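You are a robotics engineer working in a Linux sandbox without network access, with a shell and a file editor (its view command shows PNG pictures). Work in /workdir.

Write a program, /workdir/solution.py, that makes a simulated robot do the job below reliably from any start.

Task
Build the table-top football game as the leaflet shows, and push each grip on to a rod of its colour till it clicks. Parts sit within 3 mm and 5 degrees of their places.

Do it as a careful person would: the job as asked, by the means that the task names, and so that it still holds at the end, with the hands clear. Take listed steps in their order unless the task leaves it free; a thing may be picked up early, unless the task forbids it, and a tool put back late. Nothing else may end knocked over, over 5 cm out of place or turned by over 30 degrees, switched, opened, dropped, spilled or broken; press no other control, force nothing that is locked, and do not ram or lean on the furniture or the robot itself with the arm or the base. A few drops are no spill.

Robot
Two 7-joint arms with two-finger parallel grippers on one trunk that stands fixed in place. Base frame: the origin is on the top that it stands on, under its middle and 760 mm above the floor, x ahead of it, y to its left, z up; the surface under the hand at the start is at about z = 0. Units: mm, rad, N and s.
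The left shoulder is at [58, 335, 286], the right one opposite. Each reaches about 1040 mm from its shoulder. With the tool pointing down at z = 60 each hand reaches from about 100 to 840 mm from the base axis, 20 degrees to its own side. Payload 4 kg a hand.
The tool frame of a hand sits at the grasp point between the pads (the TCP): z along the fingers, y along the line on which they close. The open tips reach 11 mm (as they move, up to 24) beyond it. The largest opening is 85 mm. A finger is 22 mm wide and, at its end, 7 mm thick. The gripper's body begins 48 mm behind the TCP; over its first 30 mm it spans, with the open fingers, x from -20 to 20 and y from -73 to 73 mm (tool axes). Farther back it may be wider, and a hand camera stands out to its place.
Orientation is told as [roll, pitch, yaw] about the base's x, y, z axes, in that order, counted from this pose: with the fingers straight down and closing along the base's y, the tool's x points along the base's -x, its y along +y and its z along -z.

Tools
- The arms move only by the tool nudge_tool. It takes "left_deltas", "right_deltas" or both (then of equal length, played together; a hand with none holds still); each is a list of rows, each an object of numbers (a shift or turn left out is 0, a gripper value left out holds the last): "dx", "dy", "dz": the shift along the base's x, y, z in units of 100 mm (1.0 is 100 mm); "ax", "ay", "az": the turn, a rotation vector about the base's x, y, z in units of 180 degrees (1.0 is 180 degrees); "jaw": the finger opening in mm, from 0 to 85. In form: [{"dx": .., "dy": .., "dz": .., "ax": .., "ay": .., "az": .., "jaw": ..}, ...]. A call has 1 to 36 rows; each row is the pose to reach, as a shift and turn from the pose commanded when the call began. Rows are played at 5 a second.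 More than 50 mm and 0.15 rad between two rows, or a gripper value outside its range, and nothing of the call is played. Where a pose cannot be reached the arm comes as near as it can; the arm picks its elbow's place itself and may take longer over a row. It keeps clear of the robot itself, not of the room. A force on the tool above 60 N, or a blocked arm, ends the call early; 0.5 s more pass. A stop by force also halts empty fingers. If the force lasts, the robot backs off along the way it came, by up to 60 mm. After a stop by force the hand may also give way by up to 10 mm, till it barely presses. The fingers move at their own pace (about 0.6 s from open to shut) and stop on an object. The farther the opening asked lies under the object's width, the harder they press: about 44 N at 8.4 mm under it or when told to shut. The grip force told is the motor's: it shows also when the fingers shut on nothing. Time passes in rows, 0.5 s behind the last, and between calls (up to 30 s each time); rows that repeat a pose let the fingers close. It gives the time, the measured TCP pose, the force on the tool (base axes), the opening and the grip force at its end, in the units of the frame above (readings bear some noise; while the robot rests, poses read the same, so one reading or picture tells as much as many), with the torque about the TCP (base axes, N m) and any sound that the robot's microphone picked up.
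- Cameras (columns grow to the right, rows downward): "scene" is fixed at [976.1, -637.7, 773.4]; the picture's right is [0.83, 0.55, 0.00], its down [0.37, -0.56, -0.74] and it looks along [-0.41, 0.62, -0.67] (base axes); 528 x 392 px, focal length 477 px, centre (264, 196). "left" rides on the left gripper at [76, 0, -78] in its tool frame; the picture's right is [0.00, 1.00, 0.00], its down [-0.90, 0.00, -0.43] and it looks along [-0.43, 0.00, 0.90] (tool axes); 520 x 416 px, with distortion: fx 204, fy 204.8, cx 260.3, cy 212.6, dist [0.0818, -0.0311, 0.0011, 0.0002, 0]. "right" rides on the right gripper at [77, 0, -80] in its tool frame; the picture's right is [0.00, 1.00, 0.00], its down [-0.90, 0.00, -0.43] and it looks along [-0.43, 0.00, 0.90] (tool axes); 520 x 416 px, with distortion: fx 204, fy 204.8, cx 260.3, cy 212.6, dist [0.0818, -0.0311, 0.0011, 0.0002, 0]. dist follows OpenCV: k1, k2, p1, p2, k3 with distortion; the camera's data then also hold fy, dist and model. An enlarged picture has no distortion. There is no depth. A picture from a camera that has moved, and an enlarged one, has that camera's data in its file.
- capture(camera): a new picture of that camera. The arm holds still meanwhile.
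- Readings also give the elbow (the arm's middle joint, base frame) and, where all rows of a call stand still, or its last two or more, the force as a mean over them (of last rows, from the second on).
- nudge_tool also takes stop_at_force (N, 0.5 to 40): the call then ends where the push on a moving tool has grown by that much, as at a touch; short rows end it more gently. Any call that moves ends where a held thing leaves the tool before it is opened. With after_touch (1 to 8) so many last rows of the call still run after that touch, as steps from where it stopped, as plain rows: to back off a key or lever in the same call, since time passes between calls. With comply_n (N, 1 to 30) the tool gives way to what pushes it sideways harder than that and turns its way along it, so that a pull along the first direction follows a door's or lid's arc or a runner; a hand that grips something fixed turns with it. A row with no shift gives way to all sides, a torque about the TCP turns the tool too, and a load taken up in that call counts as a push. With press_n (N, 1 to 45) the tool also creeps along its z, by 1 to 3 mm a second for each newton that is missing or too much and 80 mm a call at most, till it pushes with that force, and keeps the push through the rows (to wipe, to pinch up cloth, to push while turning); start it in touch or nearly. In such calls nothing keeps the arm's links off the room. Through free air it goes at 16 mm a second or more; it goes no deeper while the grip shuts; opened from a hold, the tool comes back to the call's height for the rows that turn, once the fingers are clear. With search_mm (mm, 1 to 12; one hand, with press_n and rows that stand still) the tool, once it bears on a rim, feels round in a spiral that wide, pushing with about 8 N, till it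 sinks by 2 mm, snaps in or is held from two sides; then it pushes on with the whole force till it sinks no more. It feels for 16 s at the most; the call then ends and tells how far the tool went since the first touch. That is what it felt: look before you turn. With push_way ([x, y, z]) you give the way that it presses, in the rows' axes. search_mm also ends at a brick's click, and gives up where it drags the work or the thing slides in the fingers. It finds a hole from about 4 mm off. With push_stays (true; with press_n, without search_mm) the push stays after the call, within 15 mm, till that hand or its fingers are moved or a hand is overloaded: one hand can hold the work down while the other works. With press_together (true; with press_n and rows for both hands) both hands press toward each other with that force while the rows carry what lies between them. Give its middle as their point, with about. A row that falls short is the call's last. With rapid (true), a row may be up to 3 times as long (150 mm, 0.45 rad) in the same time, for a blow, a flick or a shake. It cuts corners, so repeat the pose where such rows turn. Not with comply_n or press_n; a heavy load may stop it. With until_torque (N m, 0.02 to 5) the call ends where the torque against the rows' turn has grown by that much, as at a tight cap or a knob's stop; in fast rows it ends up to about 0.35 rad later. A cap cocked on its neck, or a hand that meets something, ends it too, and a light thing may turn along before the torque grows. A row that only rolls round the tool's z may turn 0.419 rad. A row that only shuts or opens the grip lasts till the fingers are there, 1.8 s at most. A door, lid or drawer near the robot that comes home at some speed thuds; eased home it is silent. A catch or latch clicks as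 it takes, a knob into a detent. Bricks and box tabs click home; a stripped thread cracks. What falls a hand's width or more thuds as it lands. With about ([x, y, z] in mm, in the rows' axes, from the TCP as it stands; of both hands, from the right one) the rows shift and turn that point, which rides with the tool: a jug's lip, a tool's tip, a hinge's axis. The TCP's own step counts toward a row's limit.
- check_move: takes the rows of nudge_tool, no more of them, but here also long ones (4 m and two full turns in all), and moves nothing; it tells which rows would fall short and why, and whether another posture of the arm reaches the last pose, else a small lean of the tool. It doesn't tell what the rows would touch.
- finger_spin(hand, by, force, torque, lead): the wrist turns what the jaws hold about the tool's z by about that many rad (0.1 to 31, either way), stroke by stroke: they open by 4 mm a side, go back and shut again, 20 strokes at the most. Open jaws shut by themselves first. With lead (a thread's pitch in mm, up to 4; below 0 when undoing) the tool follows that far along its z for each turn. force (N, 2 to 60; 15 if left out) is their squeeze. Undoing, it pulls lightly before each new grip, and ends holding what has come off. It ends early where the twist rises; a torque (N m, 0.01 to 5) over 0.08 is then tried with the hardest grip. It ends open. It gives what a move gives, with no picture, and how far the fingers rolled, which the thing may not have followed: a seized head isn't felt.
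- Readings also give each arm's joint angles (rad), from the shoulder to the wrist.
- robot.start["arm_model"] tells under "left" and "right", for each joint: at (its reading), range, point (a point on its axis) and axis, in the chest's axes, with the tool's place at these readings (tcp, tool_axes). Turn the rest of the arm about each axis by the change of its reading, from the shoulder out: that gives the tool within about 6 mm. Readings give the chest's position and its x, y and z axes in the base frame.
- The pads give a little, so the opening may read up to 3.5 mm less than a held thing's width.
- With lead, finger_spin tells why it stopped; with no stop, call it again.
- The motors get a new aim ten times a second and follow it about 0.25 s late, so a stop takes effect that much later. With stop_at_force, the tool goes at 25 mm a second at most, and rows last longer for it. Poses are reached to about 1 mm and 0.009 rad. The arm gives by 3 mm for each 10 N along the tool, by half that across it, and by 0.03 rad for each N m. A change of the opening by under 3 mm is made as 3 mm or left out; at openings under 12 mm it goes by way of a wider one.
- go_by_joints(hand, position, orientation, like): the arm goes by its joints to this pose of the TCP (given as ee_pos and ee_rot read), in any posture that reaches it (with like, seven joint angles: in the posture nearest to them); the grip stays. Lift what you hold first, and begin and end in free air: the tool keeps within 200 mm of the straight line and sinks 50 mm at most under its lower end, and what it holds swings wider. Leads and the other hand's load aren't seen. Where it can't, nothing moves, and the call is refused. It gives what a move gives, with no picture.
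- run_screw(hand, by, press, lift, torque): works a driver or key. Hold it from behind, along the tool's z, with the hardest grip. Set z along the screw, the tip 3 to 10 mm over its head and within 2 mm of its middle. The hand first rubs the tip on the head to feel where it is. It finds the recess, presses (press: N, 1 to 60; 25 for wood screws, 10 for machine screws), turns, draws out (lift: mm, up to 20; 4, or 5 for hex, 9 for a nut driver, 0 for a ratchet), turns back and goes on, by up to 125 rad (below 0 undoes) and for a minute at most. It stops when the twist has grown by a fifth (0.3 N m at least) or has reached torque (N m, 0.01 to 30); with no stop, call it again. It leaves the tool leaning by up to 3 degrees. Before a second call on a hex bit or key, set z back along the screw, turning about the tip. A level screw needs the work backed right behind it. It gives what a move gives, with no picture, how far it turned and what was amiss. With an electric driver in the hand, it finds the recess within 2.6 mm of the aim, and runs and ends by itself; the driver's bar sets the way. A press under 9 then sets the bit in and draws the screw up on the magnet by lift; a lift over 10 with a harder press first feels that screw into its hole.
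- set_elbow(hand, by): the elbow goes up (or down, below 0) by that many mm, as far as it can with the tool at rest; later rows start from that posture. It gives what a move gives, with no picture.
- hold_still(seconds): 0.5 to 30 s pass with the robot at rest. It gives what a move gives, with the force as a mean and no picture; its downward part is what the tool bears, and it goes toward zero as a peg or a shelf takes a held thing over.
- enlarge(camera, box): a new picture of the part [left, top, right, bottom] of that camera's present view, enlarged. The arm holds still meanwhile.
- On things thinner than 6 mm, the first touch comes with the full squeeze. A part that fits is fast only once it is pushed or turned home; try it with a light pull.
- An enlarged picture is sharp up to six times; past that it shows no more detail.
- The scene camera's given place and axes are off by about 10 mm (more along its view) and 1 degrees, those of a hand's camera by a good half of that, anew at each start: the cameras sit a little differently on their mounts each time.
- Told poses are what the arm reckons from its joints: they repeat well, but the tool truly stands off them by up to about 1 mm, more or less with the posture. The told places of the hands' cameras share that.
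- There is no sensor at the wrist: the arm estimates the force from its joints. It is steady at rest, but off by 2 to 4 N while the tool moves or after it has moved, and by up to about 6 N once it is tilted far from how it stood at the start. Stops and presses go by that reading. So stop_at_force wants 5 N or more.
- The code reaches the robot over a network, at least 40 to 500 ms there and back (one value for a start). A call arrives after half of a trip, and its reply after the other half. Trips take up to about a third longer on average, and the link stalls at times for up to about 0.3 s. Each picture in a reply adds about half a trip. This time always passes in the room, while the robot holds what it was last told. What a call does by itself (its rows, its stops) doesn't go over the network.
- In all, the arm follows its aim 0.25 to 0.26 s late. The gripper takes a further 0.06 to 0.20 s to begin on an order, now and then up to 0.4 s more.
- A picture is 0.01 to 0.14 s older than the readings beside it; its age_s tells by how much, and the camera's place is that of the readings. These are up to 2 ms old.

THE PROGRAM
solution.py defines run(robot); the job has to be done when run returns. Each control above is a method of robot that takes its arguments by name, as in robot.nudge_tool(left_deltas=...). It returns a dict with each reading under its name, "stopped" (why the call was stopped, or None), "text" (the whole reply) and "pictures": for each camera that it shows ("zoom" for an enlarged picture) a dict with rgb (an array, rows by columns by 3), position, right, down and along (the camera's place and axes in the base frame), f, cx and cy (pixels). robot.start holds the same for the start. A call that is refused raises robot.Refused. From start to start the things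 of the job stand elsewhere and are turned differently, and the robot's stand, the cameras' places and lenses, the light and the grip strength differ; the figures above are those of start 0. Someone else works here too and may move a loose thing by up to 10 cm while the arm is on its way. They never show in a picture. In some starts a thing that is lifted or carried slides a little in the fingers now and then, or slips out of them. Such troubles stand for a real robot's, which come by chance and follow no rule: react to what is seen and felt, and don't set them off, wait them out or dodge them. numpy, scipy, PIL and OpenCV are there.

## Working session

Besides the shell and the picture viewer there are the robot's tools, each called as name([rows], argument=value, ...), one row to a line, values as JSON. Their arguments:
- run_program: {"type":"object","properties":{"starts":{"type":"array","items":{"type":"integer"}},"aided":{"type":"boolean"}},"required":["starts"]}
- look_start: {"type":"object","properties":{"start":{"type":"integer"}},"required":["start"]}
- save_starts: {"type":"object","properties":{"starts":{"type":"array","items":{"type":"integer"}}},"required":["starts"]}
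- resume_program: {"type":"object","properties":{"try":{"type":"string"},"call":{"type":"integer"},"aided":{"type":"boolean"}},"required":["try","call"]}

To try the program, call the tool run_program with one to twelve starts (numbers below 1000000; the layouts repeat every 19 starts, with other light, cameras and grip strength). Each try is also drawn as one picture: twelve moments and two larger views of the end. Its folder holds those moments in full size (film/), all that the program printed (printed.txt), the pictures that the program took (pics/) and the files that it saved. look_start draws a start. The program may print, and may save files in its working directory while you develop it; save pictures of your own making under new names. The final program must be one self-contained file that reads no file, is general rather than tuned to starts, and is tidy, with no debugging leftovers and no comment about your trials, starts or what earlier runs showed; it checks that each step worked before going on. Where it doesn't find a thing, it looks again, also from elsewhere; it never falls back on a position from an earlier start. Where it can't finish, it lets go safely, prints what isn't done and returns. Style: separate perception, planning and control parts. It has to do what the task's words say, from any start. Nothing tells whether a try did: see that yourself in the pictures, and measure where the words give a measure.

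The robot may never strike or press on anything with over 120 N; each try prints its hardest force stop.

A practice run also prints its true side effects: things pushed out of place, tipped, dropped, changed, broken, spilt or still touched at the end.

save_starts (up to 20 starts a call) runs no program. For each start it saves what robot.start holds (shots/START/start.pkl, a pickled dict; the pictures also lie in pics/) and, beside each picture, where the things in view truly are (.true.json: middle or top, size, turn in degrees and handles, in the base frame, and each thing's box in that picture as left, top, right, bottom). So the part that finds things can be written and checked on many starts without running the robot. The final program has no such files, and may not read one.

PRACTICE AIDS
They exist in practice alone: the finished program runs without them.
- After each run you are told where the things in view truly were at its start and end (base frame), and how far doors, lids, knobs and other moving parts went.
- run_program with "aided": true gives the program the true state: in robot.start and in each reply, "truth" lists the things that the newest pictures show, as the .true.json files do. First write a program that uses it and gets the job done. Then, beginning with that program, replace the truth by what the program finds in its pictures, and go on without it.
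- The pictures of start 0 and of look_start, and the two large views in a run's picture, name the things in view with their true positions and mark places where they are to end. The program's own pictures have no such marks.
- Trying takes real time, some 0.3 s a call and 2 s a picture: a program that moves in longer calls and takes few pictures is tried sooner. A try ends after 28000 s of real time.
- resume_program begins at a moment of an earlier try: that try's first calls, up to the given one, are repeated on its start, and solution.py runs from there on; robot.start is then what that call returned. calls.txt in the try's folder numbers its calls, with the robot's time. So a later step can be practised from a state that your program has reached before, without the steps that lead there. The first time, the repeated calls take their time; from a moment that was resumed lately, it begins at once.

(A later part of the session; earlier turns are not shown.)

```bash
cd /workdir && cat src/e_gfind.py src/f_arm.py src/g_grasps.py
```

```text
# ---- Finding things --------------------------------------------------------------------

def level_grid(xs, ys, z, cell):
    """Points of a level rectangle, as the pixels of a map."""
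    x, y = np.meshgrid(np.arange(xs[0], xs[1] + 0.1, cell), np.arange(ys[0], ys[1] + 0.1, cell))
    return np.dstack([x, y, np.full(x.shape, float(z))])


def spot_case(view):
    """Roughly where the case is, from its pitch's colours and lines; None if it is not in view."""
    table, green = level_grid(*WORKSPACE, FLOOR_Z, 6.0), view.mask("green")
    density = cv2.GaussianBlur(view.read(green, view.project(table)[0]), (0, 0), 10)
    middle = table[np.unravel_index(density.argmax(), density.shape)]
    span = 2 * int(5 * view.project(middle)[1]) + 5
    light = view.image.min(2)
    ridges = (light > 1.15 * cv2.blur(light, (span, span))) & (cv2.blur(green.astype(np.float32), (span, span)) > 0.35)
    layers = np.dstack([green, view.mask("red"), view.mask("blue"), ridges]).astype(np.float32)
    x, y, _ = level_grid((-140, 140), (-74, 74), 0, 2.0).transpose(2, 0, 1)
    area = (np.abs(x) > 107) & (np.abs(y) < 34)
    lines = (np.abs(x) < 2.5) | (np.abs(np.hypot(x, y) - 23.3) < 2.5)
    pattern = np.dstack([1.0 - 2 * area, 3 * area * (x < 0), 3 * area * (x > 0), 12 * (lines - lines.mean())]).astype(np.float32)
    window = level_grid((-240, 240), (-134, 134), FLOOR_Z, 2.0)

    def match(angle):
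        frame = shift(*middle[:2]) @ turn(Z, angle)
        ground = view.read(layers, view.project(apply(frame, window))[0])
        _, score, _, (column, row) = cv2.minMaxLoc(cv2.matchTemplate(ground, pattern, cv2.TM_CCORR))
        return score / area.size, angle, frame @ shift(2 * column - 100, 2 * row - 60)

    rough = max(map(match, np.arange(0, 360, 6.0)))[1]
    score, _, where = max(map(match, rough + np.arange(-4, 4.1, 1.0)))
    return where if score > 0.3 else None


class Plan:
    """Views laid flat, as maps of the table at any height."""

    CELL = 2.0

    def __init__(self, views, known=()):
        self.views, self.origin = views, np.array(WORKSPACE)[:, 0]
        self.size = tuple(int(span / self.CELL) for span in np.ptp(WORKSPACE, axis=1))
        self.known, self.cover = known, boxes_of(known)
        solids = [solid for thing in known for solid in outer_solids(thing)]
        self.shown = [~(view.hidden | view.cover(solids, 2)) for view in views]

    def map(self, colour, levels, unseen=0.0):
        """How surely an upright body that spans the levels has that colour, for each cell."""
        total, weight = np.float32(1e-3 * unseen), np.float32(1e-3)
        for view, shown in zip(self.views, self.shown):
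            layers = np.dstack([view.mask(colour) & shown, shown]).astype(np.float32)
            flat = np.min([self._flatten(view, layers, z) for z in levels], 0)
            total, weight = total + flat[..., 0], weight + flat[..., 1]
        return total / weight

    def _flatten(self, view, layers, z):
        cells = np.float32([(0, 0), (50, 0), (0, 50), (50, 50)]) + np.float32((view.on_level(view.centre, z)[0, :2] - self.origin) / self.CELL)
        pixels = view.project(np.c_[cells * self.CELL + self.origin, np.full(4, z)])[0]
        return cv2.warpPerspective(layers, cv2.getPerspectiveTransform(np.float32(pixels), cells), self.size)

    def at(self, ground, points):
        """The values of a map at points."""
        cells = np.clip(((points[..., :2] - self.origin) / self.CELL).round().astype(int), 0, np.array(self.size) - 1)
        return ground[cells[..., 1], cells[..., 0]]

    def blobs(self, ground):
        """The middle, the extent and the area of each patch of a map."""
        _, _, stats, middles = cv2.connectedComponentsWithStats((ground > 0.5).astype(np.uint8))
        return [(middle, box[:4], box[4] * self.CELL ** 2) for middle, box in zip(middles[1:] * self.CELL + self.origin, stats[1:])]

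    def footprints(self, ground, length, width, least=0.45):
        """The poses on the table of rectangles of that size that stand out in a map, best first."""
        inner = [int(side / self.CELL / 2 - 0.4) * 2 + 1 for side in (length, width)]
        outer = [inner[0] + 12, inner[1] + 8]
        share, found = np.prod(inner) / np.prod(outer), []
        solid = cv2.morphologyEx(ground, cv2.MORPH_OPEN, np.ones((inner[1] // 2 + 1,) * 2, np.uint8))
        for _, (left, top, wide, high), area in self.blobs(solid):
            if area < 0.3 * length * width or np.hypot(wide, high) < 0.45 * inner[0]:
                continue
            middle, span = (float(left + wide / 2), float(top + high / 2)), int(np.hypot(wide, high) + outer[0] / 2)
            for angle in np.arange(0, 180, np.clip(300 / length, 1.5, 6)):
                warp = cv2.getRotationMatrix2D(middle, angle, 1.0) + [[0, 0, span / 2 - middle[0]], [0, 0, span / 2 - middle[1]]]
                turned = cv2.warpAffine(ground, warp, (span, span))
                inside, both = (cv2.blur(turned, tuple(size), borderType=cv2.BORDER_CONSTANT) for size in (inner, outer))
                score = inside - (both - share * inside) / (1 - share)
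                if score.max() > least:
                    peaks = (score > least) & (score == cv2.dilate(score, np.ones(inner[::-1], np.uint8)))
                    for row, column in np.argwhere(peaks)[:12]:
                        spot = (cv2.invertAffineTransform(warp) @ [column, row, 1]) * self.CELL + self.origin
                        found.append((score[row, column], shift(*spot) @ turn(Z, angle)))
        best = []
        for _, where in sorted(found, key=lambda entry: -entry[0]):
            if all(np.any(np.abs(apply(inverse(other), where[:3, 3])[:2]) > (0.8 * length, 0.9 * width)) for other in best):
                best.append(where)
        return best

    def best_fit(self, kind, guesses, reaches):
        """The best fit from some guesses of one thing's pose, in the views that show it best."""
        def merit(pair):
            view, shown = pair
            pixels, scale = view.project(kind.hull.placed(guesses[0]).edge_points(10))
            steepness = unit(view.eye - guesses[0][:3, 3])[2]
            return view.read(shown, pixels).mean() ** 3 * np.sqrt(scale.min()) * steepness ** 2

        best = Fit(guesses[0], None, 0.0, 0.0)
        for view, _ in sorted(zip(self.views, self.shown), key=merit, reverse=True)[:3]:
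            for guess in guesses if best.support < 0.8 else ():
                found = fit(view, kind, guess, on_table(guess), self.cover, reaches)
                if found.seen > 0.4 and found.support > best.support:
                    best = found
        return best


def outer_solids(thing):
    """Convex solids that take in a thing and all that it hides."""
    if thing.kind is CASE:
        return [Box.spanning((-x, x), (-y, y), (0, z)).placed(thing.pose).corners() for x, y, z in ((150, 85, WALL_Z), (176, 36, FLOOR_Z))]
    return [box.corners() for box in thing.boxes()]


def leaflet_poses(plan):
    """The pose of the leaflet, from its bright sheet, as a list that is empty if it is not seen."""
    lean = LEAFLET.boxes[0].frame[:3, :3]
    rows = [(height, np.linspace(-195, 195, 9), 1.0) for height in (15, 100, 200, 280)]
    rows += [(height, np.array([-228, 228]), -0.5) for height in (15, 100, 200, 280)]
    rows += [(height, np.linspace(-195, 195, 9), -1.0) for height in (-18, 323)]
    maps = {height: cv2.blur(plan.map("paper", [height * lean[2, 2]], unseen=0.4), (7, 7)) for height, _, _ in rows}

    def best(spots, angles):
        found = []
        for angle in angles:
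            frame = turn(Z, angle)[:3, :3] @ lean
            scores = sum(weight * plan.at(maps[height], spots[:, None] + corners([0], ys, [height]) @ frame.T).mean(1) for height, ys, weight in rows)
            found.append((scores.max(), angle, spots[scores.argmax()]))
        return max(found, key=lambda entry: entry[0])

    _, angle, spot = best(level_grid(*WORKSPACE, 0, 20.0).reshape(-1, 3), range(0, 360, 6))
    score, angle, spot = best(spot + level_grid((-30, 30), (-30, 30), 0, 3.0).reshape(-1, 3), angle + np.arange(-6, 7))
    if score < 1.8:
        return []
    rough = shift(*spot) @ turn(Z, angle)
    found = plan.best_fit(LEAFLET, [rough], (14, 7, 3, 2))
    return [found.pose if found.support > 0.5 and apart(found.pose, rough)[0] < 25 else rough]


def rod_guesses(plan, kind):
    """Poses of upright rods, from rows of men on a steel shaft."""
    men = [middle for middle, _, area in plan.blobs(plan.map(kind.colour, (kind.rest - 4, kind.rest + 13))) if 30 < area < 330]
    steel, guesses = plan.map("steel", [kind.rest], unseen=0.5), []
    for first, last in itertools.combinations(men, 2):
        middle = (first + last) / 2
        has_third = any(np.linalg.norm(man - middle) < 6 for man in men)
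        if abs(np.linalg.norm(last - first) - np.ptp(kind.men)) < 6 and has_third == (len(kind.men) == 3):
            ways = [shift(*middle, kind.rest) @ turn(Z, heading(way)) for way in (last - first, first - last)]
            shaft = corners(np.r_[-100:-68:4, 70:102:4], (-2, 0, 2), [0])
            if plan.at(steel, apply(ways[0], shaft)).reshape(-1, 3).max(1).mean() > 0.45:
                guesses.append(ways[:1])
    return guesses


def long_end(plan, where):
    """How surely the end of a rod's shaft that the pose takes for the long one is so: from -1 to 1."""
    steel = plan.map("steel", [where[2, 3]], unseen=0.5)
    tip = corners(np.arange(111, 121.0), (-2, 0, 2), [0])
    shares = [plan.at(steel, apply(where, tip * way)).reshape(-1, 3).max(1).mean() for way in (1, -1)]
    return shares[0] - shares[1]


def holder_poses(plan):
    """The pose of the rod holder, as a list that is empty if it is not seen; all four rods in it give it away."""
    rods = [thing.pose for thing in plan.known if thing.kind in RODS and thing.base is None]
    ground = ndimage.grey_closing(plan.map(HOLDER.colour, [3]), 11)
    if not rods:
        spots = [[spot, spot @ turn(Z, 90)] for spot in plan.footprints(ground, 174, 174)]
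        fits = [plan.best_fit(HOLDER, ways, (16, 12, 6, 3, 1.5)) for ways in spots]
        return [found.pose for found in sorted(fits, key=lambda found: -found.support) if found.support > 0.45]
    spots = [levelled(rod, 0) @ shift(y=slot) for rod in rods for slot in HOLDER_SLOTS]
    floor = corners(np.arange(-70, 71.0, 5), np.arange(-85, 86.0, 5), [0])

    def merit(spot):
        inside = sum(np.linalg.norm(apply(inverse(spot), rod[:3, 3])[:2]) < 75 for rod in rods)
        return inside + plan.at(ground, apply(spot, floor)).mean()

    return [max(spots, key=merit)]


def find(plan, kind, least):
    """The poses of the loose things of a kind that the plan's views bear out by at least so much, the surest first."""
    if kind in (LEAFLET, HOLDER):
        return leaflet_poses(plan) if kind is LEAFLET else holder_poses(plan)
    if kind in RODS:
        guesses = rod_guesses(plan, kind)
    else:
        if kind is GOAL:
            spots, ways = plan.footprints(plan.map("paper", [2 * kind.rest]), 55, 34), (90, -90)
        else:
            spots = plan.footprints(plan.map(kind.colour, [kind.rest, 12]), *kind.size[:2], least=0.35 if kind in STRIPS else 0.5)
            ways = (0,)
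        guesses = [[spot @ shift(z=kind.rest) @ turn(Z, way) for way in ways] for spot in spots]
    poses = []
    for found in sorted((plan.best_fit(kind, ways, (6, 3, 1.5, 0.8)) for ways in guesses), key=lambda found: -found.support):
        if found.support > least - 0.15 * (kind in RODS) and all(apart(found.pose, other)[0] > 12 for other in poses):
            poses.append(found.pose @ turn(Z, 180 * (kind in RODS and long_end(plan, found.pose) < 0)))
    return poses


def take_stock(views, known, least):
    """The things of the kit that views show besides the known ones."""
    things = []
    for kind, count in STOCK.items():
        missing = count - sum(thing.kind is kind for thing in known)
        if missing:
            things += [Thing(kind, where) for where in find(Plan(views, known + things), kind, least)[:missing]]
    return things


# ======================================================================================
# Planning
# ======================================================================================

class Arm:
    """The kinematics of one arm. All methods take many postures or poses at once."""

    MARGINS = np.array([0.2, 0.2, 0.2, 0.1, 0.25, 0.12, 0.2])  # kept to the joints' ends
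    LEAST_BEND = {3: 0.45, 5: 0.25}  # elbow and wrist are not stretched further than this
    LENGTH = 790.0  # from the shoulder to the wrist, at the most
    SWIVELS = (-0.3, 0.3, -0.9, 0.9)  # readings of the third joint, the best first

    def __init__(self, model, start):
        chest = pose(np.array(start["chest axes"]).T, start["chest position"])
        self.known = np.array(model["at"])
        self.low, self.high = np.array(model["range"]).T + [self.MARGINS, -self.MARGINS]
        for joint, bend in self.LEAST_BEND.items():
            self.low[joint] = bend
        self.points = apply(chest, model["point"])
        self.axes = unit(np.array(model["axis"]) @ chest[:3, :3].T)
        self.tool = chest @ pose(np.array(model["tool_axes"]).T, model["tcp"])
        self.wrist = apply(inverse(self.tool), self.points[5])
        self.shoulder = self.points[1]

    def forward(self, postures):
        """The joints' points and axes, and the tool's pose."""
        rotation, offset = np.tile(np.eye(3), (len(postures), 1, 1)), 0.0
        points, axes = [], []
        for point, axis, angles in zip(self.points, self.axes, (postures - self.known).T):
            points.append(rotation @ point + offset)
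            axes.append(rotation @ axis)
            rotation = rotation @ Rotation.from_rotvec(np.outer(angles, axis)).as_matrix()
            offset = points[-1] - rotation @ point
        frames = np.tile(np.eye(4), (len(postures), 1, 1))
        frames[:, :3, :3], frames[:, :3, 3] = rotation, offset
        return np.stack(points, 1), np.stack(axes, 1), frames @ self.tool

    def solve(self, tools, swivels):
        """Postures with the elbow up that reach the poses, and which of them are fit for use."""
        wrists = tools[:, :3, :3] @ self.wrist + tools[:, :3, 3]
        postures = np.tile([0, 0.6, 0, 1.4, 0, 0, 0.0], (len(tools), 1))
        postures[:, 2] = swivels
        points, axes, _ = self.forward(postures)
        postures[:, 0] = self._angle(points[:, 5] - self.shoulder, wrists - self.shoulder, axes[:, 0])
        for _ in range(10):
            points, axes, _ = self.forward(postures)
            miss = wrists - points[:, 5]
            rates = np.cross(axes, points[:, 5:6] - points)[:, [0, 1, 3]]
            normal = rates @ rates.transpose(0, 2, 1) + 50 * np.eye(3)
            step = np.linalg.solve(normal, rates @ miss[..., None])[..., 0]
            postures[:, [0, 1, 3]] += step / np.maximum(1, np.abs(step).max(1, keepdims=True) / 0.5)
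        last_axis = tools[:, :3, :3] @ (self.tool[:3, :3].T @ self.axes[6])
        axes = self.forward(postures)[1]
        hinge = unit(np.cross(axes[:, 6], last_axis))
        postures[:, 4] = self._angle(axes[:, 5], hinge, axes[:, 4])
        postures[:, 5] = self._angle(axes[:, 6], last_axis, hinge)
        postures[:, 6] = self._angle(self.forward(postures)[2][:, :3, 0], tools[:, :3, 0], last_axis)
        return postures, (np.linalg.norm(miss, axis=1) < 1) & (self.slack(postures) > 0)

    def slack(self, postures):
        """How far the nearest joint is from the end of its working range."""
        return np.minimum(postures - self.low, self.high - postures).min(-1)

    def spheres(self, postures):
        """Centres and radii of spheres that cover the links up to the gripper."""
        points = self.forward(postures)[0]
        links = [(1, 3, 9, 50), (3, 5, 8, 44), (5, 6, 5, 40)]
        centres = np.concatenate([np.linspace(points[:, a], points[:, b], count, axis=1) for a, b, count, _ in links], 1)
        return centres, np.concatenate([np.full(count, radius) for _, _, count, radius in links])

    @staticmethod
    def _angle(start, end, axis):
        """The turn about an axis that takes one direction to another."""
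        start, end = (v - axis * (v * axis).sum(1, keepdims=True) for v in (start, end))
        return np.arctan2((np.cross(start, end) * axis).sum(1), (start * end).sum(1))


# ---- Grasps and seats ------------------------------------------------------------------

Grasp = namedtuple("Grasp", "tool width opening cost")  # the tool's pose in the thing's axes
LEANS = (0, -12, 12, -24, 24, -35, 35, -45, -55)  # about the fingers' closing line; above 0 lowers the camera
ROLLS = (0, -12, 12, -24, 24, -36, 36, -48, 48)  # about a rod
SPARES = (14, 9, 6)  # how much wider than a thing the fingers come to it, the safest first


def pinches(spot, facing, lowest, width, cost=0.0, leans=LEANS):
    """Grasps from above about a spot, with the camera facing that way and no fingertip below lowest."""
    grasps = []
    for lean in leans:
        sine, cosine = np.sin(np.radians(lean)), np.cos(np.radians(lean))
        inset = (spot[2] - lowest - FINGER_HALF * abs(sine)) / cosine
        aside = np.sign(lean) * np.clip(6 - inset, 0, 6)  # a shallow hold is at the tip's lower corner
        tool = shift(*spot) @ turn(Z, facing + 180) @ turn(Y, -lean) @ TOOL_DOWN @ shift(-aside, 0, inset - tip_reach(width))
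        grasps.append(Grasp(tool, width, width + SPARES[0], cost))
    return grasps


def goal_grasps():
    """By the sides behind the ribs, or else from front to back across the roof."""
    grasps, ribs = [], Box.spanning((-17, 3.5), (-40, 40), (-21, 22))
    for facing in (0, 180):
        for lean in LEANS[:7]:
            sides = (pinches((x, 0, 11), facing, -4, 55, leans=[lean]) for x in np.arange(9, 24.0))
            grasps += next((side for side in sides if ribs.distance(apply(side[0].tool, hand_spheres(57)[0])).min() > 0), [])
        grasps += pinches((0, 0, 17), facing + 90, 3.5, 33.8, cost=0.8)
    return grasps


def strip_grasps(kind):
    """Across the width, best so near an end that the camera sees its hole."""
    places = ((60, 0), (20, 0.3), (100, 0.5), (-50, 0.8)) if kind is RAIL else ((0, 0), (35, 0.3), (-35, 0.5))
    return [grasp for end, facing in ((1, 0), (-1, 180)) for x, cost in places for grasp in pinches((end * x, 0, 0), facing, -4, 16, cost)]


def rod_grasps(kind):
    """By the chest of a man near the middle."""
    men = [x for x in kind.men if abs(x) < 30]
    return [grasp for x in men for facing in (0, 180) for grasp in pinches((x, 0, 4), facing, -9, 12, abs(x - 5) / 100)]


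def grip_grasps():
    """Across the grip, with the camera on the side of its hole."""
    return [grasp for x, cost in ((3, 0), (11, 0.3), (-4, 0.3)) for grasp in pinches((x, 0, 0), 180, -6, 16, cost)]


def shifting_grasps(kind):
    """Grasps that serve to set a thing down elsewhere."""
    if kind not in GRIPS:
        return GRASPS[kind]
    across = [pinches((x, 0, 0), facing, -6, 16, abs(x) / 50) for x in (0, -14, 14) for facing in (0, 180)]
    return sum(across + [pinches((0, 0, 0), facing, -6, 2 * GRIP_HALF, 0.3) for facing in (90, -90)], [])


def tail_grasps():
    """On the short end of a rod that lies in the case."""
    grasps = [grasp for x, facing in itertools.product((2, -2), (180, 0))
              for grasp in pinches((ROD_TAIL + x, 0, 0), facing, -12, 6, (2 - x) / 10 + 0.1 * (facing == 0))]
    return [grasp._replace(tool=turn(X, roll) @ grasp.tool) for grasp in grasps for roll in ROLLS]


GRASPS = {GOAL: goal_grasps(), **{kind: strip_grasps(kind) for kind in STRIPS},
          **{kind: rod_grasps(kind) for kind in RODS}, **{kind: grip_grasps() for kind in GRIPS}}
TAIL_GRASPS = tail_grasps()

Seat = namedtuple("Seat", "kind pose depth")  # in the case's axes; depth is how far the part goes down into it
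SEATS = (
    Seat(GOAL, turn(Z, 180) @ shift(152.95, 0, FLOOR_Z + 20.5), WALL_Z - FLOOR_Z),
    Seat(GOAL, shift(152.95, 0, FLOOR_Z + 20.5), WALL_Z - FLOOR_Z),
    Seat(RED_DEFENCE, shift(-90, 0, ROD_Z) @ turn(Z, -90), 8),
    Seat(RED_ATTACK, shift(30, 0, ROD_Z) @ turn(Z, -90), 8),
    Seat(BLUE_ATTACK, shift(-30, 0, ROD_Z) @ turn(Z, 90), 8),
    Seat(BLUE_DEFENCE, shift(90, 0, ROD_Z) @ turn(Z, 90), 8),
    Seat(RAIL, shift(0, -PIN_Y, WALL_Z + 6), PIN_Z - WALL_Z),
    Seat(RAIL, shift(0, PIN_Y, WALL_Z + 6), PIN_Z - WALL_Z),
    Seat(BLUE_BAR, shift(PIN_X, 0, WALL_Z + 18) @ turn(Z, 90), PIN_Z - WALL_Z - 12),
    Seat(RED_BAR, shift(-PIN_X, 0, WALL_Z + 18) @ turn(Z, 90), PIN_Z - WALL_Z - 12),
)
GRIP_ON_ROD = shift(ROD_TIP + GRIP_HALF - GRIP_DEPTH)
RUN_UP = GRIP_DEPTH + 9  # how far from its place on the rod a grip is lined up


def seat_of(kind):
    return next(seat for seat in SEATS if seat.kind is kind)


def equal_poses(kind, where):
    """The poses in which a thing of this kind looks and fits the same."""
    if kind in STRIPS:
        return [where, where @ turn(Z, 180)]
    return [where @ turn(X, roll) for roll in ROLLS] if kind in GRIPS else [where]
```

```bash
cd /workdir && cat src/h_planner.py src/h_tchooser.py
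```

```text
# ---- Postures and ways -----------------------------------------------------------------

Station = namedtuple("Station", "tool posture")
Load = namedtuple("Load", "thing held width origin")  # a thing in the fingers: its pose in the tool's axes, and where it lay
STAND_OFF = shift(z=-95)  # from a grasp to the place from which the hand looks at it
RELEASE = 8.0  # how far the fingers open to let a thing go
TIGHT = -1.5  # the room at which the fingers have used up a thing's margin


def hover_height(kind):
    """How far above its seat a part is brought before it is set down."""
    return 60 if kind is GOAL else 70 if kind in RODS else 45


class Planner:
    """Finds postures, viewpoints and ways that the arms can reach and that touch nothing."""

    def __init__(self, start, table):
        self.arms = {side: Arm(start["arm_model"][side], start) for side in SIDES}
        self.stands = [Thing(STAND, shift(*arm.points[0, :2])) for arm in self.arms.values()]
        self.stands += [Thing(STAND, shift(z=z)) for z in (0, 350, 700)]
        self.table = table
        self.ceiling = 0.0  # while the table is not known, the hands stay above this height

    def reach(self, side, groups):
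        """For groups of tool poses: a posture for each pose, and a cost that is infinite out of reach."""
        groups = np.asarray(groups)
        arm, (count, size) = self.arms[side], groups.shape[:2]
        costs, postures = np.full(count, np.inf), np.zeros((count, size, 7))
        wrists = groups[..., :3, :3] @ arm.wrist + groups[..., :3, 3]
        near = (np.linalg.norm(wrists - arm.shoulder, axis=-1) < arm.LENGTH).all(1)
        for rank, swivel in enumerate(arm.SWIVELS if near.any() else ()):
            found, usable = (value.reshape(near.sum(), size, -1) for value in arm.solve(groups[near].reshape(-1, 4, 4), swivel))
            cost = 0.15 * rank + 3 * np.maximum(0.25 - arm.slack(found).min(1), 0)
            cost[~usable.all((1, 2)) | (np.ptp(found, axis=1).max(1) > 1.5)] = np.inf
            better = cost < costs[near]
            rows = np.flatnonzero(near)[better]
            costs[rows], postures[rows] = cost[better], found[better]
        lean = np.degrees(np.arccos(np.clip(-groups[:, 0, 2, 2], -1, 1)))
        return postures, costs + lean / 60 + (lean / 35) ** 2

    def station(self, side, tool):
        postures, costs = self.reach(side, [[tool]])
        if not np.isfinite(costs[0]):
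            raise Trouble(f"the {side} hand cannot reach {tool[:3, 3].round()}")
        return Station(tool, postures[0, 0])

    def gaps(self, side, tools, postures, opening, ignore=(), load=None, other=None):
        """For each pose, the least room that is left round the arm, the hand and its load."""
        tools, (centres, radii) = np.asarray(tools), hand_spheres(opening)
        things = self.table.besides(*ignore, load and load.thing)
        if load is not None:
            points = apply(load.held, np.vstack([box.edge_points(8) for box in load.thing.kind.boxes]))
            centres, radii = np.vstack([points, centres]), np.r_[np.zeros(len(points)), radii]
        hand, (links, link_radii) = spread(tools, centres), self.arms[side].spheres(postures)
        room = np.minimum(room_left(hand, radii, things + self.stands), 20 * room_left(links, link_radii + 2, things))
        room = np.minimum(room, (hand[..., 2] - radii).min(1) - self.ceiling - 1.2)
        return room if other is None else np.minimum(room, self.gaps_to_other(side, tools, postures, other))

    def gaps_to_other(self, side, tools, postures, other):
        """For each pose, the room that is left to the other arm at its station."""
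        def body(arm, poses, bends):
            bulk, (links, radii) = np.vstack([hand_bulk(FULLY_OPEN), (0, 0, -20, 42)]), arm.spheres(bends)
            return np.concatenate([links, spread(poses, bulk[:, :3])], 1), np.r_[radii, bulk[:, 3]]

        own, radii = body(self.arms[side], tools, postures)
        theirs, _ = body(self.arms[opposite(side)], other.tool[None], other.posture[None])
        return (np.linalg.norm(own[:, :, None] - theirs[0], axis=-1) - radii[:, None] - radii).min((1, 2)) - 8

    def can_swing(self, side, start, goal, other):
        """Whether an empty hand has ample room to go between two stations by its joints."""
        postures = np.linspace(start.posture, goal.posture, 24)
        return self.gaps(side, self.arms[side].forward(postures)[2], postures, FULLY_OPEN, other=other).min() > 40

    def route(self, side, start, goal, opening, load=None, other=None):
        """Stations along a low, clear way between two stations; None if there is none."""
        arm, ends = self.arms[side], np.array([start.tool[:3, 3], goal.tool[:3, 3]])
        first = arm.solve(start.tool[None], start.posture[2])[0][0]
        for height, slant in itertools.product((0, 130, 170, 220, 280, 340, 400, 460), (0.0, 0.3)):
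            shares = np.array([0, slant, 1 - slant, 1])
            marks = ends[0] + shares[:, None] * (ends[1] - ends[0])
            marks[1:3, 2] = np.maximum(marks[1:3, 2], height)
            effort = np.maximum(np.linalg.norm(np.diff(marks, axis=0), axis=1) / 14, np.diff(shares) * np.abs(goal.posture - first).max() / 0.06)
            steps = np.concatenate([leg + np.arange(n) / n for leg, n in enumerate(np.ceil(effort).astype(int)) if n] + [[3]])
            blend = first + np.interp(steps, range(4), shares)[:, None] * (goal.posture - first)
            tools = arm.forward(blend)[2]
            tools[:, :3, 3] = np.column_stack([np.interp(steps, range(4), column) for column in marks.T])
            tools[0], tools[-1] = start.tool, goal.tool
            postures = arm.solve(tools, blend[:, 2])[0]
            misses = np.linalg.norm(arm.forward(postures)[2][:, :3, 3] - tools[:, :3, 3], axis=1)
            slack = arm.slack(postures)
            if misses.max() > 3 or slack.min() < min(slack[0], 0) - 0.08 or np.abs(np.diff(postures, axis=0)).max(initial=0) > 0.4:
                continue
            room = self.gaps(side, tools, postures, opening, load=load, other=other)
            gone = np.linalg.norm(tools[:, None, :3, 3] - ends, axis=2)
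            needed = np.minimum(room[[0, -1]], 10) + 0.3 * np.maximum(gone - 15, 0)
            if np.all(room >= np.minimum(needed.min(1), 22) - 3):
                return list(map(Station, tools, postures))
        return None

    def swing_within(self, side, way, other):
        """The first and the last station of a long stretch of a way that an empty hand can swing across; None if there is none."""
        ends = [int(share * (len(way) - 1)) for share in (0, 0.1, 0.2, 0.35)]
        for first, cut in sorted(itertools.product(ends, ends), key=sum):
            if self.can_swing(side, way[first], way[-1 - cut], other):
                return first, len(way) - 1 - cut
        return None

    def is_covered(self, thing, where):
        """Whether a thing would catch on another if it were lifted straight up from a pose."""
        hull = thing.kind.hull.placed(where)
        points = np.vstack([box.edge_points(5) for box in boxes_of(self.table.besides(thing))])
        points = points[np.abs(points[:, 2] - hull.corners()[:, 2].max() - 52) < 50]
        return bool(np.any(hull.distance(np.c_[points[:, :2], np.full(len(points), hull.frame[2, 3])]) < 4))

    def way_up(self, side, start, load):
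        """Tool poses that lift a load: straight up, or first sideways from under what covers it."""
        lift = hover_height(load.thing.kind) * Z
        if not self.is_covered(load.thing, load.origin):
            return [moved(start.tool, lift)]
        for aside in np.pad(np.vstack([ring(distance, 12) for distance in (20, 40, 70)]), ((0, 0), (0, 1))):
            tools = [moved(start.tool, 3 * Z + share * aside) for share in np.linspace(0, 1, 8)] + [moved(start.tool, aside + lift)]
            room = self.gaps(side, tools, np.tile(start.posture, (len(tools), 1)), round(load.width), load=load)
            if room.min() > min(room[0], 0) - 0.5 and not self.is_covered(load.thing, moved(load.origin, aside)):
                return tools
        raise Trouble(f"the {load.thing.kind.name} cannot be got out from where it lies")

    def viewpoint(self, side, target, height, posture, unlike=()):
        """A station from which the hand's camera sees a point from as nearly above as may be.

        With other tool poses in unlike, it is one that sees the point quite otherwise than they do."""
        places = [(0, 0, 0)] + list(itertools.product((0.3, 0.55, 0.8, 1.1), range(0, 360, 45), (0.0, 0.5, 1.0)))
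        cameras = np.array([shift(*target) @ turn(Z, way) @ shift(-aside * height, 0, height)
                            @ turn(Y, 180 - facing * np.degrees(np.arctan(aside))) for aside, way, facing in places])
        tools = (cameras[:, None] @ [turn(Z, spin) @ inverse(CAMERA_MOUNT) for spin in range(0, 360, 30)]).reshape(-1, 4, 4)

        def sights(poses):
            return spread(np.linalg.inv(poses @ CAMERA_MOUNT), np.array([target]))[:, 0]

        across, down = (sights(tools)[:, :2] / sights(tools)[:, 2:]).T
        tools = tools[(np.abs(across) < 0.6) & (down > -0.5) & (down < 0.1)]
        postures, costs = self.reach(side, tools[:, None])
        costs = 0.4 * costs + np.linalg.norm(tools[:, :2, 3] - target[:2], axis=1) / 150 + 0.3 * np.abs(postures[:, 0] - posture).max(1)
        if len(unlike):
            turned = np.linalg.norm(tools[:, None, :3, :3] - np.array(unlike)[:, :3, :3], axis=(2, 3))
            shifted = np.linalg.norm(sights(tools)[:, None] - sights(np.array(unlike)), axis=2)
            costs -= (2 * turned + np.minimum(shifted, 250) / 70).min(1)
        else:
            costs += np.linalg.norm(sights(tools)[:, :2], axis=1) / 150
        for index in cheapest(costs):
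            if self.gaps(side, tools[index][None], postures[index], FULLY_OPEN)[0] > 25:
                return Station(tools[index], postures[index, 0])
        raise Trouble(f"the {side} hand has no view of {np.round(target)}")

    def sight_of_pitch(self, tool, opening, load):
        """How firmly the lines that a hand's camera would see from a pose fix the pose of the case."""
        camera, points = tool @ CAMERA_MOUNT, apply(self.table.case.pose, CASE.marks)
        boxes = hand_boxes(tool, opening) + boxes_of(self.table.besides(load and load.thing))
        boxes += Thing(load.thing.kind, tool @ load.held).boxes() if load else []
        local, normals = apply(inverse(camera), points), np.cross(Z, CASE.ways)
        shown = (np.abs(local[:, :2]) < local[:, 2:] * (1.1, 0.88)).all(1) & ~blocked(camera[:3, 3], points, boxes, 4)
        slopes = np.c_[normals[:, :2], np.cross(CASE.marks, normals)[:, 2] / 100] * unit(camera[:3, 3] - points)[:, 2:]
        return np.linalg.eigvalsh(slopes[shown].T @ slopes[shown])[0]

    def peek(self, side, tool, opening, load):
        """A station at or near a pose, turned like it, from which the camera sees the pitch well."""
        steps = (0, -40, 40, -80, 80, -130, 130)
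        offsets = corners(steps, steps, (0, 45, 90)) @ self.table.case.pose[:3, :3].T
        tools = np.array([moved(tool, offset) for offset in offsets])
        postures, costs = self.reach(side, np.stack([tools, np.broadcast_to(tool, tools.shape)], 1))
        for index in np.flatnonzero(np.isfinite(costs)):
            sight = self.sight_of_pitch(tools[index], opening, load)
            costs[index] += np.linalg.norm(offsets[index]) / 100 + 6 / (sight + 0.3)
        for index in cheapest(costs):
            if self.gaps(side, tools[index][None], postures[index, :1], opening, load=load)[0] > (15 if index else TIGHT):
                return Station(tools[index], postures[index, 0])
        raise Trouble(f"the {side} hand has no view of the pitch")

    def room_at(self, side, tools, postures, opening, ignore=()):
        """The least room that the hand has on straight ways from the first of the poses to each of the others."""
        room = self.gaps(side, tools[:1], postures[:1], opening, ignore)[0]
        if room < TIGHT:
            return room
        ways = list(itertools.product(range(1, len(tools)), (0.06, 0.15, 0.3, 0.6, 1.0)))
        path = [between(tools[0], tools[end], share) for end, share in ways]
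        bends = np.array([postures[0] + (postures[end] - postures[0]) * share for end, share in ways])
        return min(room, self.gaps(side, path, bends, opening, ignore).min())

    def rest(self, side):
        """Where an idle hand waits."""
        way = 70 if side == "left" else -70
        return self.station(side, shift(*self.arms[side].shoulder[:2], 380) @ turn(Z, way) @ shift(460) @ turn(Z, 180 - 1.3 * way) @ TOOL_DOWN)


def opposite(side):
    return SIDES[1 - SIDES.index(side)]


def cheapest(costs):
    return np.argsort(costs)[:np.isfinite(costs).sum()]


def spread(poses, points):
    """The same points in each of many poses."""
    return points @ poses[:, :3, :3].transpose(0, 2, 1) + poses[:, None, :3, 3]


def room_left(centres, radii, things):
    """For each row of spheres, how far the nearest one stays outside the margins of the things."""
    room, radii = np.full(centres.shape[:2], 60.0), np.broadcast_to(radii, centres.shape[:2])
    for thing in things:
        near = thing.kind.hull.placed(thing.pose).distance(centres) - radii < 40
        for box in thing.boxes() if near.any() else ():
            room[near] = np.minimum(room[near], box.distance(centres[near]) - radii[near] - thing.kind.margin)
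    return room.min(1)


# ---- Hands, grasps and places ----------------------------------------------------------

Carry = namedtuple("Carry", "cost side thing grasp goal brace", defaults=[None])  # brace: the other hand's grasp


class Chooser:
    """Chooses which hand takes which thing, how, and where to."""

    AWKWARD = 2.8  # the cost from which on it pays to set a thing down elsewhere first

    def __init__(self, planner):
        self.planner, self.table = planner, planner.table

    def stations_at(self, side, kind, places, grasps, run_up=None):
        """For each place and grasp: the tool in the grasp, backed off and on its way in, with the postures and the cost."""
        tools, lift = (np.asarray(places)[:, None] @ [grasp.tool for grasp in grasps]).reshape(-1, 4, 4), hover_height(kind) * Z
        offsets = [lift] if run_up is None else [run_up, run_up + lift]
        tools = np.stack([tools, tools @ STAND_OFF] + [moved(tools, offset) for offset in offsets], 1)
        postures, costs = self.planner.reach(side, tools)
        return [value.reshape(len(places), len(grasps), *value.shape[1:]) for value in (tools, postures, costs)]

    def holds(self, side, thing, grasps):
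        """The grasps by which a hand can take a thing where it lies, each with its cost and the arm's postures."""
        (tools,), (postures,), (costs,) = self.stations_at(side, thing.kind, [thing.pose], grasps)
        covered = thing.base is None and self.planner.is_covered(thing, thing.pose)
        for index in np.flatnonzero(np.isfinite(costs)):
            grasp, options = grasps[index], []
            for rank, spare in enumerate(SPARES):
                room = self.planner.room_at(side, tools[index], postures[index], round(grasp.width + spare), [thing])
                if room > TIGHT:
                    options.append((0.3 * rank + 0.8 * max(0.5 - room, 0), spare))
                if not TIGHT - 5 < room < 0.5:
                    break
            if options:
                cost, spare = min(options)
                yield grasp._replace(opening=grasp.width + spare, cost=grasp.cost + cost + 0.6 * costs[index] + self.AWKWARD * covered), postures[index]

    def hold_on(self, thing):
        """The hand and the grasp by which it is easiest to take hold of a thing."""
        holds = [(side, grasp) for side in SIDES for grasp, _ in self.holds(side, thing, GRASPS[thing.kind])]
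        if not holds:
            raise Trouble(f"no hand can get at the {thing.kind.name}")
        return min(holds, key=lambda hold: hold[1].cost)

    def carries(self, things, goals, grasps, run_up=None):
        """Ways to take one of some things and set it into one of some poses, the easiest first."""
        options = []
        for thing, side in itertools.product(things, SIDES):
            holds = list(self.holds(side, thing, grasps))
            if holds:
                usable, starts = zip(*holds)
                tools, postures, costs = self.stations_at(side, thing.kind, goals, usable, run_up)
                costs += [grasp.cost for grasp in usable] + 0.15 * np.abs(postures[:, :, 0] - np.array(starts)[:, 0]).max(-1)
                options += [(Carry(costs[n, g], side, thing, usable[g], goals[n]), tools[n, g], postures[n, g])
                            for n, g in np.argwhere(np.isfinite(costs))]
        for carry, tools, postures in sorted(options, key=lambda option: option[0].cost):
            if self.planner.room_at(carry.side, tools, postures, round(carry.grasp.width + RELEASE), [carry.thing]) > 0:
                yield carry

    def braced(self, carries, rod):
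        """Those carries of a grip during which the other hand can hold the rod's short end."""
        holds = {}
        for carry in itertools.islice(carries, 200):
            side = opposite(carry.side)
            if side not in holds:
                holds[side] = sorted(self.holds(side, rod, TAIL_GRASPS), key=lambda hold: hold[0].cost)
            if holds[side]:
                grasps, postures = zip(*holds[side])
                tools, postures, home = rod.pose @ [grasp.tool for grasp in grasps], np.array(postures), carry.goal @ carry.grasp.tool
                pushers = [self.planner.station(carry.side, moved(home, back * rod.pose[:3, 0])) for back in (0, RUN_UP)]
                room = np.minimum(self.planner.gaps_to_other(side, tools, postures[:, 0], pushers[0]),
                                  self.planner.gaps_to_other(side, tools @ STAND_OFF, postures[:, 1], pushers[1]))
                costs = [grasp.cost for grasp in grasps] + np.maximum(30 - room, 0) / 30 + np.where(room > 5, 0, np.inf)
                if np.isfinite(costs.min()):
                    yield carry._replace(cost=carry.cost + costs.min(), brace=grasps[costs.argmin()])

    def has_route(self, carry, rod=None):
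        """Whether there is a clear way for a carry, and for the hand that holds the rod meanwhile."""
        planner, (side, thing, grasp), other = self.planner, carry[1:4], opposite(carry.side)
        ends = [planner.station(side, moved(where @ grasp.tool, (0, 0, hover_height(thing.kind)))) for where in (thing.pose, carry.goal)]
        if not planner.route(side, *ends, round(grasp.width), Load(thing, inverse(grasp.tool), grasp.width, thing.pose), planner.rest(other)):
            return False
        return rod is None or planner.route(other, planner.rest(other), planner.station(other, rod.pose @ carry.brace.tool @ STAND_OFF),
                                            FULLY_OPEN, other=planner.station(side, moved(carry.goal @ grasp.tool, RUN_UP * rod.pose[:3, 0])))

    def with_route(self, carries, rod=None):
        """The first of some carries for which there is a clear way; None if there is none."""
        return next((carry for carry in itertools.islice(carries, 8) if self.has_route(carry, rod)), None)

    def fitting(self, things, goal, rod=None):
        """The best carry that fits one of some things; a grip goes on to a rod. None if there is none."""
        kind = things[0].kind
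        carries = self.carries(things, equal_poses(kind, goal), GRASPS[kind], rod and RUN_UP * rod.pose[:3, 0])
        if rod is not None:
            carries = sorted(itertools.islice(self.braced(carries, rod), 30), key=lambda carry: carry.cost)
        return self.with_route(carries, rod)

    def relay(self, things, is_good):
        """A carry that sets one of some things down at a free place that a test finds good; None if there is none."""
        for thing in things:
            for spot in itertools.islice(self.free_places(thing), 24):
                carry = self.with_route(self.carries([thing], [spot], shifting_grasps(thing.kind)))
                stand_in = Thing(thing.kind, spot)
                with self.table.supposing(self.table.besides(thing) + [stand_in]):
                    if carry and is_good(stand_in):
                        return carry
        return None

    def towards(self, things, goal, rod=None):
        """The next carry that brings one of some things to a goal: straight there, or to a handier place first."""
        if not things:
            raise Trouble("the part is not to be found")

        def is_handier(thing):
            onward = self.fitting([thing], goal, rod)
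            return onward and (direct is None or onward.cost < direct.cost - 0.8)

        direct = self.fitting(things, goal, rod)
        carry = direct if direct and direct.cost < self.AWKWARD else self.relay(things, is_handier) or direct
        if carry is None:
            raise Trouble(f"no hand can bring the {things[0].kind.name} to its place")
        return carry

    def stays_in_reach(self, thing):
        """Whether a hand will get at a thing when its turn has come."""
        fixtures = [other for other in self.table.things if other.kind in (CASE, LEAFLET, HOLDER)]
        with self.table.supposing(fixtures + self.fitted_before(thing.kind)):
            holds = itertools.chain(*(self.holds(side, thing, shifting_grasps(thing.kind)) for side in SIDES))
            return any(grasp.cost < self.AWKWARD for grasp, _ in holds)

    def fitted_before(self, kind):
        """The parts that may be in the case by the time that one of this kind is due."""
        seats = itertools.takewhile(lambda seat: seat.kind is not kind, SEATS)
        parts = [Thing(seat.kind, self.table.case.pose @ seat.pose) for seat in seats]
        return parts + [Thing(kind, part.pose @ GRIP_ON_ROD) for part in parts if kind in GRIPS and part.kind in RODS]

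    def free_places(self, thing):
        """Poses on the table, with room round them, in which a thing can be set down; the handiest first."""
        kind, case = thing.kind, self.table.case
        spots = np.array([spot for spot in level_grid(*WORKSPACE, kind.rest, 25.0).reshape(-1, 3)
                          if cv2.pointPolygonTest(self.table.outline, spot[:2], True) > 0])
        tools = np.array([[shift(*spot[:2], 20) @ turn(Z, 180) @ TOOL_DOWN] for spot in spots])
        effort = sum(np.minimum(self.planner.reach(side, tools)[1], 1.5) for side in SIDES)
        effort += np.linalg.norm(spots - thing.pose[:3, 3], axis=1) / 600
        places = np.array([shift(*spot) @ turn(Z, heading(case.pose[:3, 0]) + angle) for spot in spots for angle in range(0, 360, 90)])
        rims = spread(places, kind.hull.edge_points(25))
        others = self.table.besides(thing) + self.fitted_before(RED_GRIP) + self.planner.stands
        room = np.min([other.kind.hull.placed(other.pose).distance(rims).min(1) for other in others], 0)
        on_top = [all(cv2.pointPolygonTest(self.table.outline, corner[:2], True) > -15 for corner in apply(place, kind.hull.corners()[::2])) for place in places]
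        tried = []
        for index in cheapest(effort.repeat(4) - np.minimum(room, 70) / 50 + np.where((room > 25) & on_top, 0, np.inf)):
            if all(max(apart(places[index], other)) > 60 for other in tried):
                tried.append(places[index])
                yield places[index]
```

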